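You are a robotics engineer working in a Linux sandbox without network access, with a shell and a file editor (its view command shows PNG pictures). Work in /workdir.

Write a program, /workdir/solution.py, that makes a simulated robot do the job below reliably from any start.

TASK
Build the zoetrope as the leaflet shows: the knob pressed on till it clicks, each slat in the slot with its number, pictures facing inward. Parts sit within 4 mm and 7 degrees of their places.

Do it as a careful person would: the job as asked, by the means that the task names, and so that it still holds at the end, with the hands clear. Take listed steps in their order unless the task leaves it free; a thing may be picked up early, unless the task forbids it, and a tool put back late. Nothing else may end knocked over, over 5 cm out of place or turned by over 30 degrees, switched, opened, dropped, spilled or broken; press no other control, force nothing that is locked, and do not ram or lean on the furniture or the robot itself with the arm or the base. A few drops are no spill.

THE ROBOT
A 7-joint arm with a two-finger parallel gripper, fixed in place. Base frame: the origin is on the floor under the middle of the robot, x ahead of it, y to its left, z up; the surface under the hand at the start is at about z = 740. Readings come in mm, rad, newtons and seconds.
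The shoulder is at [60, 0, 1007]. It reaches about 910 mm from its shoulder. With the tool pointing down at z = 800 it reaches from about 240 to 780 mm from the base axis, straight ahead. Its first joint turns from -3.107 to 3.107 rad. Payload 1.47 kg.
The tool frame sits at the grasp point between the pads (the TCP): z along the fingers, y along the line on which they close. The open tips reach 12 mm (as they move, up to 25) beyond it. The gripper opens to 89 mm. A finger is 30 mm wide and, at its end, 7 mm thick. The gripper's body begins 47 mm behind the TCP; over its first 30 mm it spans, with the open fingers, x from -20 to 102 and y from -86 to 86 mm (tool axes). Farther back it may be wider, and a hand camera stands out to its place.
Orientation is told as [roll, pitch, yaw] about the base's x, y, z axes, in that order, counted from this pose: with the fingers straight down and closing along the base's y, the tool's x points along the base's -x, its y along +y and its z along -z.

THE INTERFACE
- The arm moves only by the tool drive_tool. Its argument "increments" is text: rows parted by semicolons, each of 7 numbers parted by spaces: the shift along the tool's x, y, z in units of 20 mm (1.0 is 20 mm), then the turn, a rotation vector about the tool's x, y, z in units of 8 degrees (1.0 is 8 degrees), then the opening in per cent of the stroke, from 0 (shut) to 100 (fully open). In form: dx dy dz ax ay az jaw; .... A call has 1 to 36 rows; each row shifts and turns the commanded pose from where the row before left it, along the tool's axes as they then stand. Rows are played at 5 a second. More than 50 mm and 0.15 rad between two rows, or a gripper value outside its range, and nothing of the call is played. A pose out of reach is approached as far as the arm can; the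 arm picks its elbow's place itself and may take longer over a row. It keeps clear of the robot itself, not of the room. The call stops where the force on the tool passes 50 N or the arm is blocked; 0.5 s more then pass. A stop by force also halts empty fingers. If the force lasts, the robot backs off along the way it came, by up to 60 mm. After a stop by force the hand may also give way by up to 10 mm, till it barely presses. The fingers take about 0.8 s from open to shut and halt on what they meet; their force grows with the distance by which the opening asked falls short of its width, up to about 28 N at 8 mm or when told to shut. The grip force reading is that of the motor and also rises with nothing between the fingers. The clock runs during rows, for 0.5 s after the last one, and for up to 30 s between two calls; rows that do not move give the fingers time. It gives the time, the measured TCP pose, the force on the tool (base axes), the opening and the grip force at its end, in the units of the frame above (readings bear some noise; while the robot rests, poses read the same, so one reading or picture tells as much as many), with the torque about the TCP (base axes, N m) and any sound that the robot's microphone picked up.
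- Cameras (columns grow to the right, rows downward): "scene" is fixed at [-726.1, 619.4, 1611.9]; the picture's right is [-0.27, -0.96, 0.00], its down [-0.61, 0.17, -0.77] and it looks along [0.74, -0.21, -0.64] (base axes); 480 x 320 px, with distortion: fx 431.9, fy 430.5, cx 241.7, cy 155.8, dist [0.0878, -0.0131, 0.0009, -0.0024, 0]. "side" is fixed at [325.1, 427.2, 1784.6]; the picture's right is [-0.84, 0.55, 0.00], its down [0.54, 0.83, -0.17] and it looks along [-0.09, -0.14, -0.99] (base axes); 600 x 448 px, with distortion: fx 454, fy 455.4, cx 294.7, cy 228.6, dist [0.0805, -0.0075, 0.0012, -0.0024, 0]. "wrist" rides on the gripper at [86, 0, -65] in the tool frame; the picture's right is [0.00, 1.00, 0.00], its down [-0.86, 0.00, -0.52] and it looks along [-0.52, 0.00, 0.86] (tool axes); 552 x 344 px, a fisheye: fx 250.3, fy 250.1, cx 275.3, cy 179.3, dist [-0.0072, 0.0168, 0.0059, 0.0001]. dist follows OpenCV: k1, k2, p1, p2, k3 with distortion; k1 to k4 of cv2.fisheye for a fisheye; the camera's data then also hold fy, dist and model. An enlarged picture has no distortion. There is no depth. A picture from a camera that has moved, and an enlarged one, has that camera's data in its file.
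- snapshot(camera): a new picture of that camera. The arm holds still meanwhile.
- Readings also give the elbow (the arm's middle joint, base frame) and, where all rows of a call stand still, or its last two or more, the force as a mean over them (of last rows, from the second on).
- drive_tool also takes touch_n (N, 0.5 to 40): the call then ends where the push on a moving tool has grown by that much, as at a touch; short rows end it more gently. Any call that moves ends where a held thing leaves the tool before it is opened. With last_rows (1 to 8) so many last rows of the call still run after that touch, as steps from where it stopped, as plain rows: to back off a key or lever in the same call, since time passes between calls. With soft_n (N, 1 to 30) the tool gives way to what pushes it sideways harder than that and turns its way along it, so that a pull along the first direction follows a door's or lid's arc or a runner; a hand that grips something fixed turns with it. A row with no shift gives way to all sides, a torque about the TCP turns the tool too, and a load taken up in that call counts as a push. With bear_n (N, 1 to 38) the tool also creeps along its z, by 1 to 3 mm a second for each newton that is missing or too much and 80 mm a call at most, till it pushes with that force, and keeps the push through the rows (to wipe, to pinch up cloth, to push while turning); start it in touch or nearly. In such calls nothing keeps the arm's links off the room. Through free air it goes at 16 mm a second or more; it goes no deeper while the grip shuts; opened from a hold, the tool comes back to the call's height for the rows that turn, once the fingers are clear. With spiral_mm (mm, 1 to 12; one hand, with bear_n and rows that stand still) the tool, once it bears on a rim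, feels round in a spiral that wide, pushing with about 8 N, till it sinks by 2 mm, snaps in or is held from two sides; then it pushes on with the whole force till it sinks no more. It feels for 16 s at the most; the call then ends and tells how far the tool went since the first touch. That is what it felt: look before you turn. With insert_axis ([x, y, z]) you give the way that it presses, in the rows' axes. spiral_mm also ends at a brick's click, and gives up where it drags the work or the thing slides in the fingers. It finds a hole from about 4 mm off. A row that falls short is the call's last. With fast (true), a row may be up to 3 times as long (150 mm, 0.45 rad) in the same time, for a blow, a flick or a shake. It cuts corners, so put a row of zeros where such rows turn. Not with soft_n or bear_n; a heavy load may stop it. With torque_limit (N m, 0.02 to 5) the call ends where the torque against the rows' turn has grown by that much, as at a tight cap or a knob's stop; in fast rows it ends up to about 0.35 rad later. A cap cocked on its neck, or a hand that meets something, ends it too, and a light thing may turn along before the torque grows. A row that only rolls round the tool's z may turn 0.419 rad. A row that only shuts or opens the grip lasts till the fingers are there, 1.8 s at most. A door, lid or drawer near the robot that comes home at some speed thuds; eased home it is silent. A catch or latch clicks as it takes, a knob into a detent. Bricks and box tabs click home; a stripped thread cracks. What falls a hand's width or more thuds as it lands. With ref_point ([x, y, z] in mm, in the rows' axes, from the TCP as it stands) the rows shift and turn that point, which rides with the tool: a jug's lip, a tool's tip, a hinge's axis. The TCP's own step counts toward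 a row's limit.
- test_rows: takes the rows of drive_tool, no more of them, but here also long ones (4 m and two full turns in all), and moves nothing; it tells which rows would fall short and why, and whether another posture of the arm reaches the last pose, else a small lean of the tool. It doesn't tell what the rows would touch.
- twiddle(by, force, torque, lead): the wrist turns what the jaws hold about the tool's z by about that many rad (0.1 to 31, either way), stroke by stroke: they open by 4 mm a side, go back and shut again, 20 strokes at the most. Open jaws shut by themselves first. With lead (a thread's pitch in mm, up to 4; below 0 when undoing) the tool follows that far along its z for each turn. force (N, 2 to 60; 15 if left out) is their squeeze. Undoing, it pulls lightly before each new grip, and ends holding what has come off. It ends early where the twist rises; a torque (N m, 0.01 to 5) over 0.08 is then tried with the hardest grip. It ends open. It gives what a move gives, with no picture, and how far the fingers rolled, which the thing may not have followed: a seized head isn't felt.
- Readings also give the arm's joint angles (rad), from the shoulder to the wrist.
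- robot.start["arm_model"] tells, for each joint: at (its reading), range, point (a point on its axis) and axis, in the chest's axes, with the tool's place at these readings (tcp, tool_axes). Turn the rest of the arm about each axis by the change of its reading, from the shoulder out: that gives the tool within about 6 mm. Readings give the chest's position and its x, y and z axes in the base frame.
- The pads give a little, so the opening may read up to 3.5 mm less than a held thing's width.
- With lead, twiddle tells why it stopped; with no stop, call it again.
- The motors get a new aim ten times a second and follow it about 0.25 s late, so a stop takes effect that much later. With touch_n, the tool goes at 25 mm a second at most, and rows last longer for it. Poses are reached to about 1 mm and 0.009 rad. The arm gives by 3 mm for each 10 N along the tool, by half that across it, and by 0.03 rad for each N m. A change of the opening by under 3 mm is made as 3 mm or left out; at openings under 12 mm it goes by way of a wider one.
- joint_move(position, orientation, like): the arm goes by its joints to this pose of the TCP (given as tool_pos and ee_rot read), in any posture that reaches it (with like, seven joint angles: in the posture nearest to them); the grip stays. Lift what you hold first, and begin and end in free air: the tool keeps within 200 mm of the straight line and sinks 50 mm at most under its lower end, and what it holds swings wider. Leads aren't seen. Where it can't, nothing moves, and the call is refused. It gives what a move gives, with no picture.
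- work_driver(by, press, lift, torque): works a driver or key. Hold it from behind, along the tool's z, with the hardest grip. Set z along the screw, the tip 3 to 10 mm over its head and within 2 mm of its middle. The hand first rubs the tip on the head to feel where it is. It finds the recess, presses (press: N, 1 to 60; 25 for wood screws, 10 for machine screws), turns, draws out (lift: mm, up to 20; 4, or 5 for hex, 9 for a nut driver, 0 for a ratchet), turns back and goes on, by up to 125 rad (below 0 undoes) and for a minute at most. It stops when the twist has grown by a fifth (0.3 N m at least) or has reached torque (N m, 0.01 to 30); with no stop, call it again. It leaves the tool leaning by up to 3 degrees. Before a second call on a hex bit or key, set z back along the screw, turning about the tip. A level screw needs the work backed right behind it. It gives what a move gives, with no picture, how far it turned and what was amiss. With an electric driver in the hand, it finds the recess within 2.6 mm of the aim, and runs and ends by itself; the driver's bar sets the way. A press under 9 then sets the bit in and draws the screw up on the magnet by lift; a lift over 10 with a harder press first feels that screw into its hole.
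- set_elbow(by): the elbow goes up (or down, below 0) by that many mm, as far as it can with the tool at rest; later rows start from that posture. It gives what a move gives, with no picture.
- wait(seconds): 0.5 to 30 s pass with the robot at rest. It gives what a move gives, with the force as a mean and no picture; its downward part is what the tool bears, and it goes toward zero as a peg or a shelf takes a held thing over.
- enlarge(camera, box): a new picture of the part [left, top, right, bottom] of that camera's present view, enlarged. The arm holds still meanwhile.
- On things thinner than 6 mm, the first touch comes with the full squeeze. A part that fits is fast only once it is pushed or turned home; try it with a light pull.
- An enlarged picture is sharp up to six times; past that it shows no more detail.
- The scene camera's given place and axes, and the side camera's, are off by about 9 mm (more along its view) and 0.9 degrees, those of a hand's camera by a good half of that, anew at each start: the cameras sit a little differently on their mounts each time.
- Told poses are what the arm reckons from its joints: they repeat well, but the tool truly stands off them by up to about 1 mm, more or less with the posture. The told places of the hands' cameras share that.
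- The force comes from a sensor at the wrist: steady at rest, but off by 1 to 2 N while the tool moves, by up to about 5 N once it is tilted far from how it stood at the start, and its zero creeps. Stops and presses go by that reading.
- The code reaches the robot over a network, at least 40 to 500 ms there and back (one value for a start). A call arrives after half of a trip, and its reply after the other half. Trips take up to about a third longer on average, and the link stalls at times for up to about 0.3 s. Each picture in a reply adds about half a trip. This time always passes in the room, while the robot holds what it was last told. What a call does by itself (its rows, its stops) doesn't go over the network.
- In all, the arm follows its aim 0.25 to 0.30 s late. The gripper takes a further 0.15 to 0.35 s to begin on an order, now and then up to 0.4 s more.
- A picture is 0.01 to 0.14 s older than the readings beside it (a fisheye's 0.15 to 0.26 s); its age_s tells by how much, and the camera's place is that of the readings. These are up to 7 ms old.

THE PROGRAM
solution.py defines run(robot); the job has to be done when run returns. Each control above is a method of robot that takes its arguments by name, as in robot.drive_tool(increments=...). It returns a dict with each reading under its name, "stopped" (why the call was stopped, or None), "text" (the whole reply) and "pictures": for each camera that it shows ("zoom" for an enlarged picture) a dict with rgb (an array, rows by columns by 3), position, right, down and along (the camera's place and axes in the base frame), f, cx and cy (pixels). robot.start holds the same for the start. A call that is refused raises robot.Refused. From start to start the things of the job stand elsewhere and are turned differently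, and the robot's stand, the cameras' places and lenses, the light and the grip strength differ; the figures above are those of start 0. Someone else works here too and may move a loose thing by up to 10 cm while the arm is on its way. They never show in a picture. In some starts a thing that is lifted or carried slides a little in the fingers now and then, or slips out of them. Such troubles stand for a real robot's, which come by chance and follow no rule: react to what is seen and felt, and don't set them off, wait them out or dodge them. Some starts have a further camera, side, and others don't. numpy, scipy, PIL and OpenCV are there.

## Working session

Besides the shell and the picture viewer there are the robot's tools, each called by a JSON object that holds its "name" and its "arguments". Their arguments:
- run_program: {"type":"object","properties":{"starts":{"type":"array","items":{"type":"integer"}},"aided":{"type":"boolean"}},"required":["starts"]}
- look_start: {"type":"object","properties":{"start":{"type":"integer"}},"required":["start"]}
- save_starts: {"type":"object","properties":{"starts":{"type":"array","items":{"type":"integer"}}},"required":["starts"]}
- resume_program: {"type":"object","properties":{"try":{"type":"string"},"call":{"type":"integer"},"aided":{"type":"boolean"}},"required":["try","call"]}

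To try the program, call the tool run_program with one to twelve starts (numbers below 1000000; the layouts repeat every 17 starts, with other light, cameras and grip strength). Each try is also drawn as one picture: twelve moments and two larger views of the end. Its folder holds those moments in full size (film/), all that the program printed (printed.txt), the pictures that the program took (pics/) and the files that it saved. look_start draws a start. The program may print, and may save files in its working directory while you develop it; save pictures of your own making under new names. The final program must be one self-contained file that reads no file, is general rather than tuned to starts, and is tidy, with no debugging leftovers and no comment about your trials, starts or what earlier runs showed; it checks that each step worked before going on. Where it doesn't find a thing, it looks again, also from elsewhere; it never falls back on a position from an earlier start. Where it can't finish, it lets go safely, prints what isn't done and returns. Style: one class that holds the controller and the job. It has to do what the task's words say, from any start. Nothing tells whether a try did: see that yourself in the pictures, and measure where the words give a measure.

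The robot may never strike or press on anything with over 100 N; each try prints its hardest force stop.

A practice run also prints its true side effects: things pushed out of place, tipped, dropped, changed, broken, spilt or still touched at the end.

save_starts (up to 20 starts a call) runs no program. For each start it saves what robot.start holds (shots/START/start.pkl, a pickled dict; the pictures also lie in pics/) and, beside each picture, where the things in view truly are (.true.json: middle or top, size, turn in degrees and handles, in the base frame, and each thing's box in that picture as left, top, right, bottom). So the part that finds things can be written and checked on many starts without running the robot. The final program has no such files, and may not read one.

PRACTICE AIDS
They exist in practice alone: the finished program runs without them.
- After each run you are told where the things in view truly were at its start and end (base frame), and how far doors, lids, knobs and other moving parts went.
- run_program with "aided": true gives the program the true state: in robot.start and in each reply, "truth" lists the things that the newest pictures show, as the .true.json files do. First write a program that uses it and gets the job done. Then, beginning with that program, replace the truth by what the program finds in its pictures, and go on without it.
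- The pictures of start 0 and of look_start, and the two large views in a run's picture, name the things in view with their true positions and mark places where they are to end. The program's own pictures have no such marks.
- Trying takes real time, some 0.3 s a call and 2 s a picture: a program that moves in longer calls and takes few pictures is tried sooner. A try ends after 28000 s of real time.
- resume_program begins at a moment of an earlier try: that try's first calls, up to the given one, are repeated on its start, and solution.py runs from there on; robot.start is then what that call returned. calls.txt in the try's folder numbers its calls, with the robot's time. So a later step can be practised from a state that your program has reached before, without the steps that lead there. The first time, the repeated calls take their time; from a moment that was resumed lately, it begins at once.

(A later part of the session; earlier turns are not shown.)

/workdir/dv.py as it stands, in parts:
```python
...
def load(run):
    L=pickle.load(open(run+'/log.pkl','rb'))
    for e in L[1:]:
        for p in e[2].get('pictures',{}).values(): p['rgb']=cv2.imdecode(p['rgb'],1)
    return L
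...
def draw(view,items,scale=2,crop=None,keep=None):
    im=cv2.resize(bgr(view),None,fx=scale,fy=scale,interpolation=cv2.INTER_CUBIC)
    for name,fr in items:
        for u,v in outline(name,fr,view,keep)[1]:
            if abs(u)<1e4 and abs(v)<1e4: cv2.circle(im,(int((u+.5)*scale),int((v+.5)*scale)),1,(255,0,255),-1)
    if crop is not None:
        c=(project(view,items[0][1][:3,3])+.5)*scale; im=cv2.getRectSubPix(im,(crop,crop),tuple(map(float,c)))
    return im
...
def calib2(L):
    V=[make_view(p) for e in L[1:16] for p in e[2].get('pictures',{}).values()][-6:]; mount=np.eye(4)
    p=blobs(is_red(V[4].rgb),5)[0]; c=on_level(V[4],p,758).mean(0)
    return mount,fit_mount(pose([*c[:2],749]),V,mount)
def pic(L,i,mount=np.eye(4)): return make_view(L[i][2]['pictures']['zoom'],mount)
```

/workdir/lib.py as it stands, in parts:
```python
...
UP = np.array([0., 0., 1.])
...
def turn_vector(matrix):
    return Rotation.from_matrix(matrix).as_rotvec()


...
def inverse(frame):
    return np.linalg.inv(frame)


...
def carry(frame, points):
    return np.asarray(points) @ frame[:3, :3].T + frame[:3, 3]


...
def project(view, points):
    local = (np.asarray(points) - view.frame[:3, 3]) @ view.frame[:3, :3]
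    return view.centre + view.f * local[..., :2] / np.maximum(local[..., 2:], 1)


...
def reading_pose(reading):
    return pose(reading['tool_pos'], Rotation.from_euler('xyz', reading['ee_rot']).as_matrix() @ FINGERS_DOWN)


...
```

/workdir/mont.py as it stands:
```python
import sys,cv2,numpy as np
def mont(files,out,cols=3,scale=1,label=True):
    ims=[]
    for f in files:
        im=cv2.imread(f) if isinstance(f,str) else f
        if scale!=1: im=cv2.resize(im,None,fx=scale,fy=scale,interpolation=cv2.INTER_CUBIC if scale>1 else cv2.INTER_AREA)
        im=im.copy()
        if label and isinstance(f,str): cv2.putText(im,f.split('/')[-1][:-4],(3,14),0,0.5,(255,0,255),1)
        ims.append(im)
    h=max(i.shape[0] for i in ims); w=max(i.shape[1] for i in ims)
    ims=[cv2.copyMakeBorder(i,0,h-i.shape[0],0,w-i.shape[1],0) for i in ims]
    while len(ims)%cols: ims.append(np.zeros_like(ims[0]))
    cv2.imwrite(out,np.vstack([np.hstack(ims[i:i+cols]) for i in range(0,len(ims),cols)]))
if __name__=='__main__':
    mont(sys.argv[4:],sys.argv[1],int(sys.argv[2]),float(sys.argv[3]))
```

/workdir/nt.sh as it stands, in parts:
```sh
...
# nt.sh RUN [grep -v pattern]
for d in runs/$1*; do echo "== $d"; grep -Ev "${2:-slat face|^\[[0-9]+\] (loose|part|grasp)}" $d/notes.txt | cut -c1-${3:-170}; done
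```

View /workdir/v/m.png

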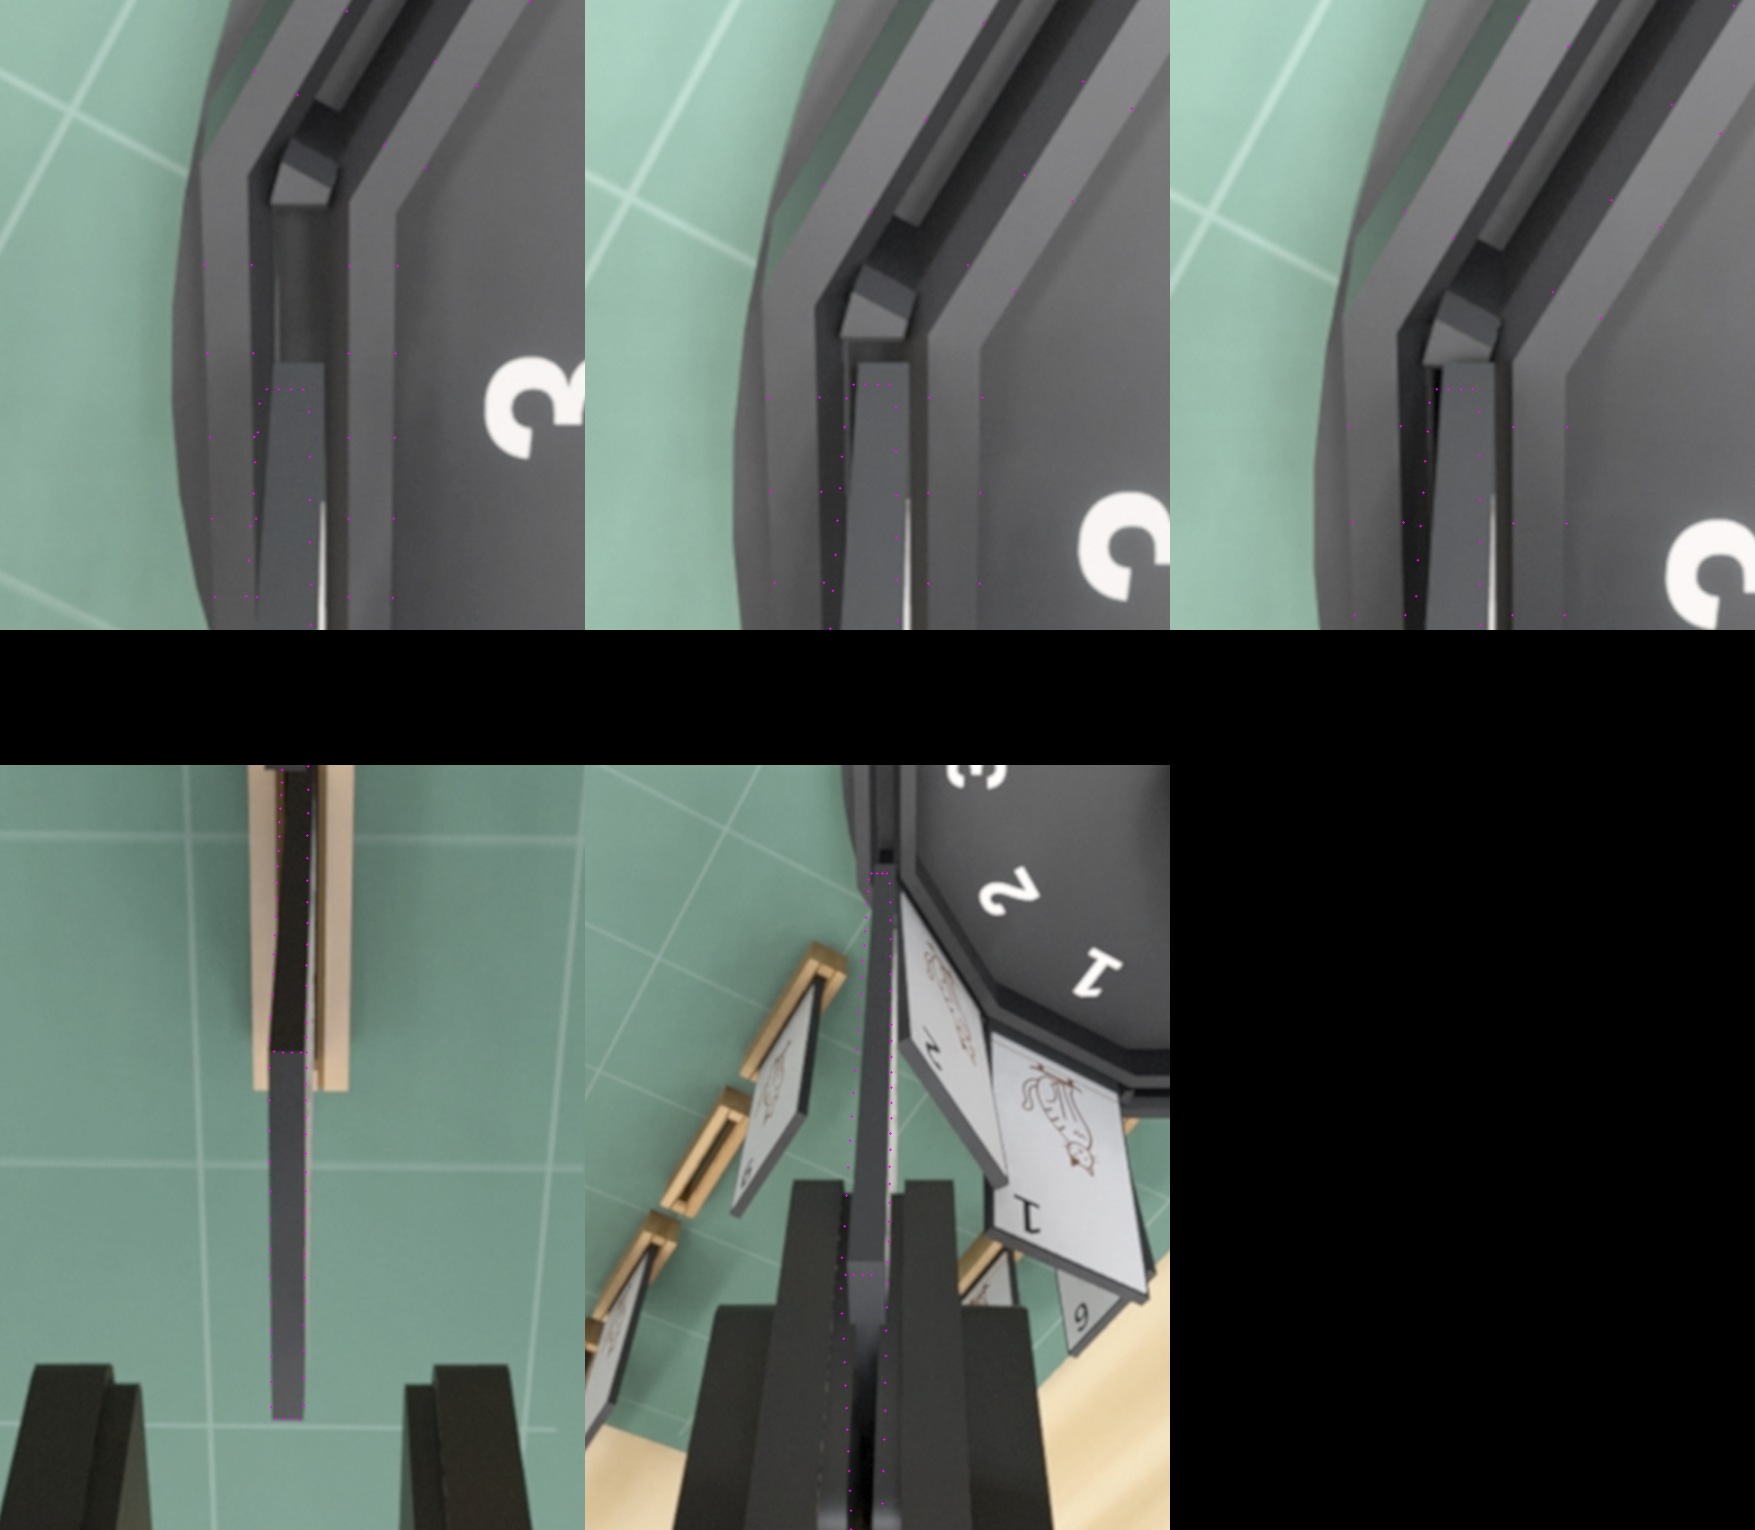

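```bash
cd /workdir && grep -h spindle runs/011_start*/notes.txt | tr '\n' ';'; cat > t1.py <<'EOF'
from dv import *
ims=[]
for s in (6,3,14):
    run='runs/011_start%d'%s; L=load(run); mount,base=calib2(L)
    for l in open(run+'/notes.txt'):
        if ' spindle ' in l:
            i=int(l[1:l.index(']')]); v=pic(L,i,mount)
            im=draw(v,[('base',base)],3); c=(project(v,carry(base,112*UP))+.5)*3
            im=cv2.getRectSubPix(im,(330,400),tuple(map(float,c))); cv2.putText(im,l[:34],(3,14),0,.5,(255,0,255),1); ims.append(im)
mont(ims[:12],'v/m.png',4,1)
EOF
python3 t1.py
```

```text
[59] spindle 0.47 [-0.78 -0.07 -0.  ];[75] spindle 0.45 [-0.22 -0.03 -0.  ];[81] spindle 0.41 [-0.61  0.02 -0.  ];[113] spindle 0.38 [ 0.12 -0.14 -0.  ];[59] spindle 0.53 [ 0.09 -0.46 -0.  ];[87] spindle 0.53 [0.12 0.49 0.  ];[119] spindle 0.63 [-0.05 -0.29 -0.  ];[135] spindle 0.66 [-0.11  0.25  0.  ];[151] spindle 0.60 [-0.21  0.22  0.  ];[59] spindle 0.41 [-0.04  0.18  0.  ];[75] spindle 0.41 [-0.16  0.02  0.  ];[81] spindle 0.47 [-0.33 -0.07 -0.  ];[87] spindle 0.41 [ 0.08 -0.37 -0.  ];[138] spindle 0.55 [ 0.84 -2.16 -0.  ];[71] spindle 0.39 [-0.22 -0.18 -0.  ];[106] spindle 0.41 [ 0.09 -0.08 -0.  ];[139] spindle 0.66 [-0.06  0.12  0.  ];
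```

View /workdir/v/m.png

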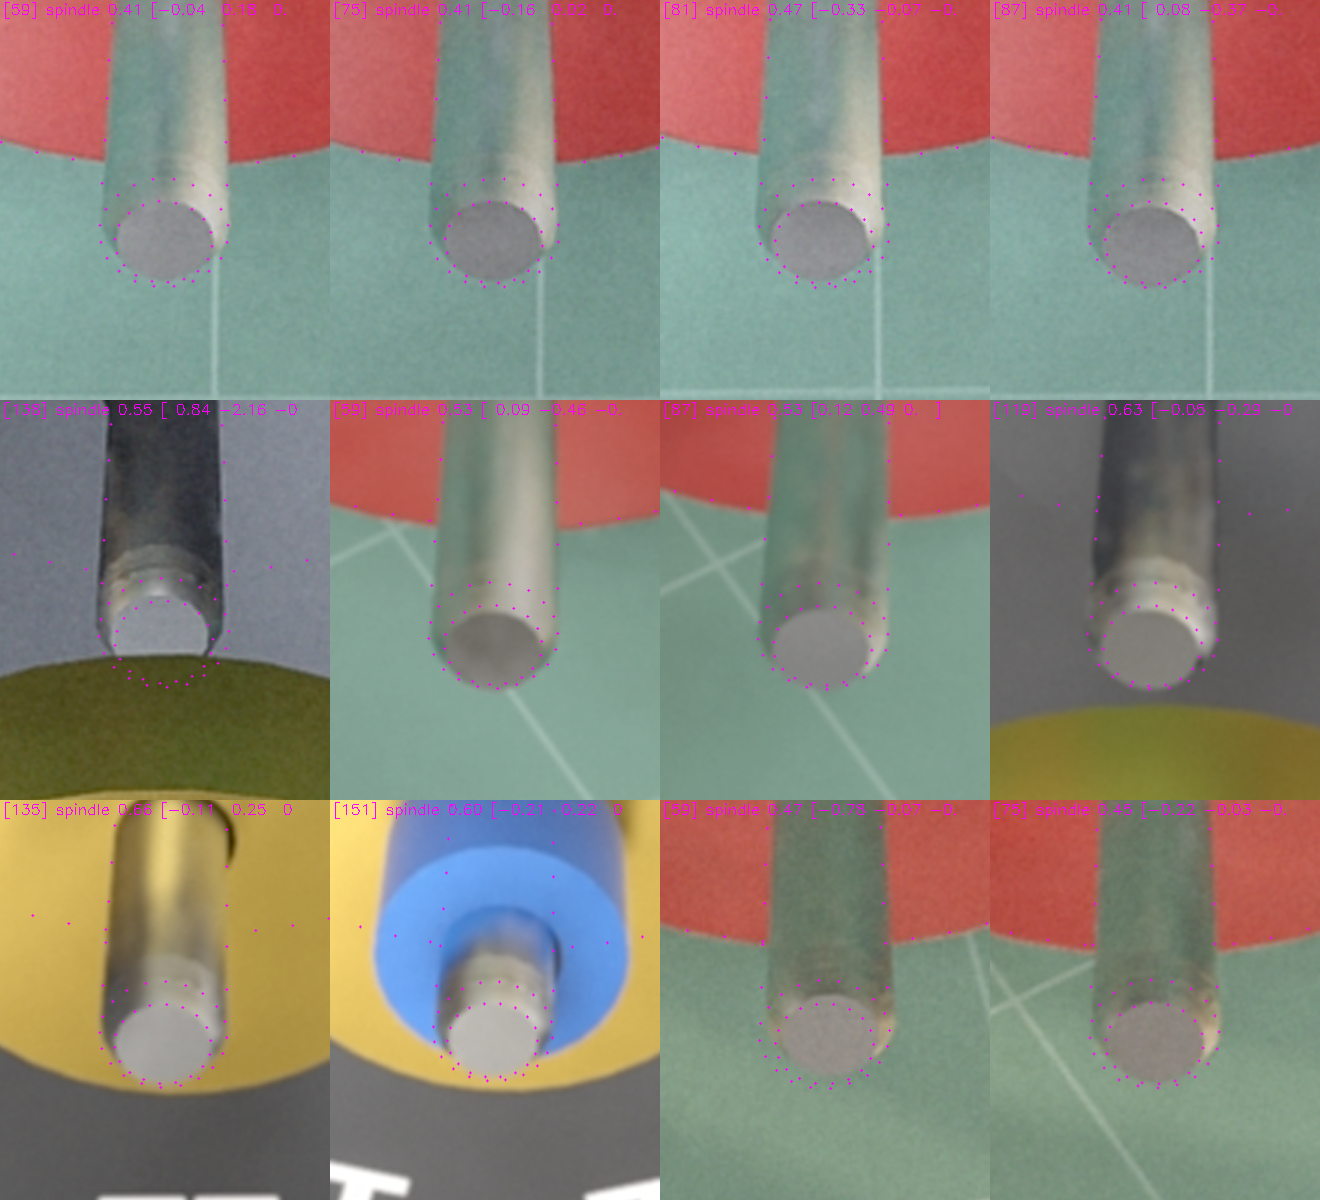

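```bash
cd /workdir && for s in 6 14 3; do echo == $s; sed -n '/shut bearing/,/seated bearing/p' runs/011_start$s/notes.txt | grep -v STOP | cut -c1-170; done; cat > t3.py <<'EOF'
from dv import *
def show(run,calls,ref):
    L=load(run); R=reading_pose(L[ref][2]); print(run)
    for i in calls:
        e=L[i]
        if e[0]!='drive_tool': continue
        m=reading_pose(e[2]); d=inverse(R)@m
        print(i,d[:3,3],turn_vector(d[:3,:3])*1000,'F',np.array(e[2]['wrist_force'])@R[:3,:3],e[2]['t'],{k:v for k,v in e[1].items() if k!='increments'},(e[2]['stopped'] or '')[:40])
show('runs/011_start6',range(74,93),74)
EOF
python3 t3.py
```

```text
== 6
[72] shut bearing 25.20 28.20 [-0.2, -0.1, 0.1]
[75] spindle 0.41 [-0.16  0.02  0.  ]
[75] hold bearing 0.85 0.85 [-0.19 -0.31  0.1 ] [ 0.01  0.79 -0.  ]
[77] enter bearing True -7.47 [0.0, 0.0, -0.4]
[78] down bearing 40.53 1.04 [-0.1, 0.0, 0.5] stopped in row 12: the force on the tool changed by as much as was asked; the commanded pose now lies on the row's line, as 
[81] spindle 0.47 [-0.33 -0.07 -0.  ]
[81] hold bearing 0.85 0.85 [ 0.22  0.06 -0.05] [0.   0.11 0.  ]
[83] enter bearing True -6.13 [-1.0, -1.1, 2.2]
[84] down bearing 66.67 1.18 [0.1, 0.6, -0.1] stopped in row 4: the force on the tool changed by as much as was asked; the commanded pose now lies on the row's line, as f
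[87] spindle 0.41 [ 0.08 -0.37 -0.  ]
[87] hold bearing 0.85 0.85 [-0.74  0.09 -0.44] [ 0.03  0.31 -0.  ]
[89] enter bearing True -7.76 [0.4, 0.0, -0.2]
[90] down bearing 2.44 1.55 [0.1, -0.1, -0.3] None
[93] seated bearing 0.76 [0.2  0.2  0.02] 0.44
== 14
[72] shut bearing 25.30 28.10 [-0.1, -0.2, 0.5]
[75] spindle 0.45 [-0.22 -0.03 -0.  ]
[75] hold bearing 0.92 0.92 [ 0.39  1.32 -0.15] [-0.01 -0.01 -0.  ]
[77] enter bearing True -7.17 [-0.2, -0.1, 0.3]
[78] down bearing 54.93 0.47 [-0.2, 0.2, 1.0] stopped in row 7: the force on the tool changed by as much as was asked; the commanded pose now lies on the row's line, as f
[81] spindle 0.41 [-0.61  0.02 -0.  ]
[81] hold bearing 0.93 0.93 [-1.08  0.12  0.56] [-0.06  1.28 -0.  ]
[83] enter bearing True -6.92 [-0.4, -0.1, 0.4]
[84] down bearing 1.09 0.00 [0.9, 2.3, 0.9] None
[87] seated bearing 0.74 [ 0.03 -0.14  0.  ] 0.29
== 3
[84] shut bearing 25.30 28.20 [-0.3, -0.1, -0.1]
[87] spindle 0.53 [0.12 0.49 0.  ]
[87] hold bearing 0.93 0.93 [0.13 1.15 0.59] [ 0.02 -0.51 -0.  ]
[89] enter bearing True -6.81 [-0.2, 0.0, -0.3]
[90] down bearing 0.90 0.70 [2.1, 0.0, 1.0] None
[93] seated bearing 0.76 [-0.07  0.26 -0.33] 0.51
runs/011_start6
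74 [0. 0. 0.] [ 0.  0. -0.] F [0.  0.  0.5] 178.6 {} 
76 [ 0.28  0.57 31.  ] [  5.   -19.     0.05] F [ 0.   -0.14  0.2 ] 181.6 {} 
77 [ 0.35  0.5  42.7 ] [  5.   -19.     0.05] F [0.  0.  0.4] 184.1 {'touch_n': 6} 
78 [-0.07  0.35 68.  ] [  5.02 -18.99   2.05] F [ 0.07 -0.07 -0.5 ] 187.5 {'touch_n': 10} stopped in row 12: the force on the tool
79 [-0.64  0.21 -1.1 ] [  5.   -19.     0.05] F [-0.21  0.07  0.2 ] 190.2 {} 
80 [-0.43  0.42 -0.7 ] [ -2.92 -18.01   8.97] F [0.14 0.   0.3 ] 192.0 {} 
82 [ 0.   -0.42 31.2 ] [ -4.   -17.    -0.03] F [0.  0.  0.2] 194.9 {} 
83 [-0.07 -0.07 41.4 ] [ -4.   -17.    -0.03] F [-0.07 -1.49 -2.2 ] 197.5 {'touch_n': 6} 
84 [-0.07 -0.07 41.9 ] [ -3.98 -18.     1.96] F [0.35 0.5  0.1 ] 199.2 {'touch_n': 10} stopped in row 4: the force on the tool 
85 [-0.21 -0.07 -0.7 ] [ -4.   -17.    -0.03] F [-0.07  0.07  0.3 ] 201.5 {} 
86 [-0.14 -0.   -0.4 ] [  5.08 -18.98   8.05] F [-0.14 -0.14  0.3 ] 203.3 {} 
88 [ 0.71  0.43 32.1 ] [ -3.97 -26.     1.95] F [0.07 0.21 0.4 ] 206.2 {} 
89 [ 0.42  0.14 43.5 ] [ -3.97 -26.     1.95] F [-0.28  0.28  0.2 ] 208.8 {'touch_n': 6} 
90 [  0.85   0.14 106.6 ] [ -3.97 -26.     1.95] F [-0.14 -0.    0.3 ] 214.6 {'touch_n': 10} 
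91 [  0.85   0.14 106.5 ] [ -3.97 -26.     1.95] F [-0.07 -0.07 -0.2 ] 216.8 {} 
92 [ 1.76  0.93 17.3 ] [ -3.97 -26.     1.95] F [0.  0.  0.1] 219.4 {} 
```

```bash
cd /workdir && wc -l src/*.py && cat build.sh
```

```text
   593 src/a_head.py
    83 src/b_arm.py
   197 src/c_class.py
   556 src/d_job.py
    17 src/x_collect.py
    16 src/x_exp.py
     2 src/x_full.py
     2 src/y_state.py
    34 src/z_dev.py
  1500 total
#!/bin/bash
cd /workdir; cat src/a_head.py src/b_arm.py src/c_class.py $(ls src/d_*.py 2>/dev/null) > lib.py; cat lib.py src/z_dev.py $([ -n "$2" ] && echo src/y_state.py) src/$1.py > solution.py; python3 -m py_compile solution.py
```

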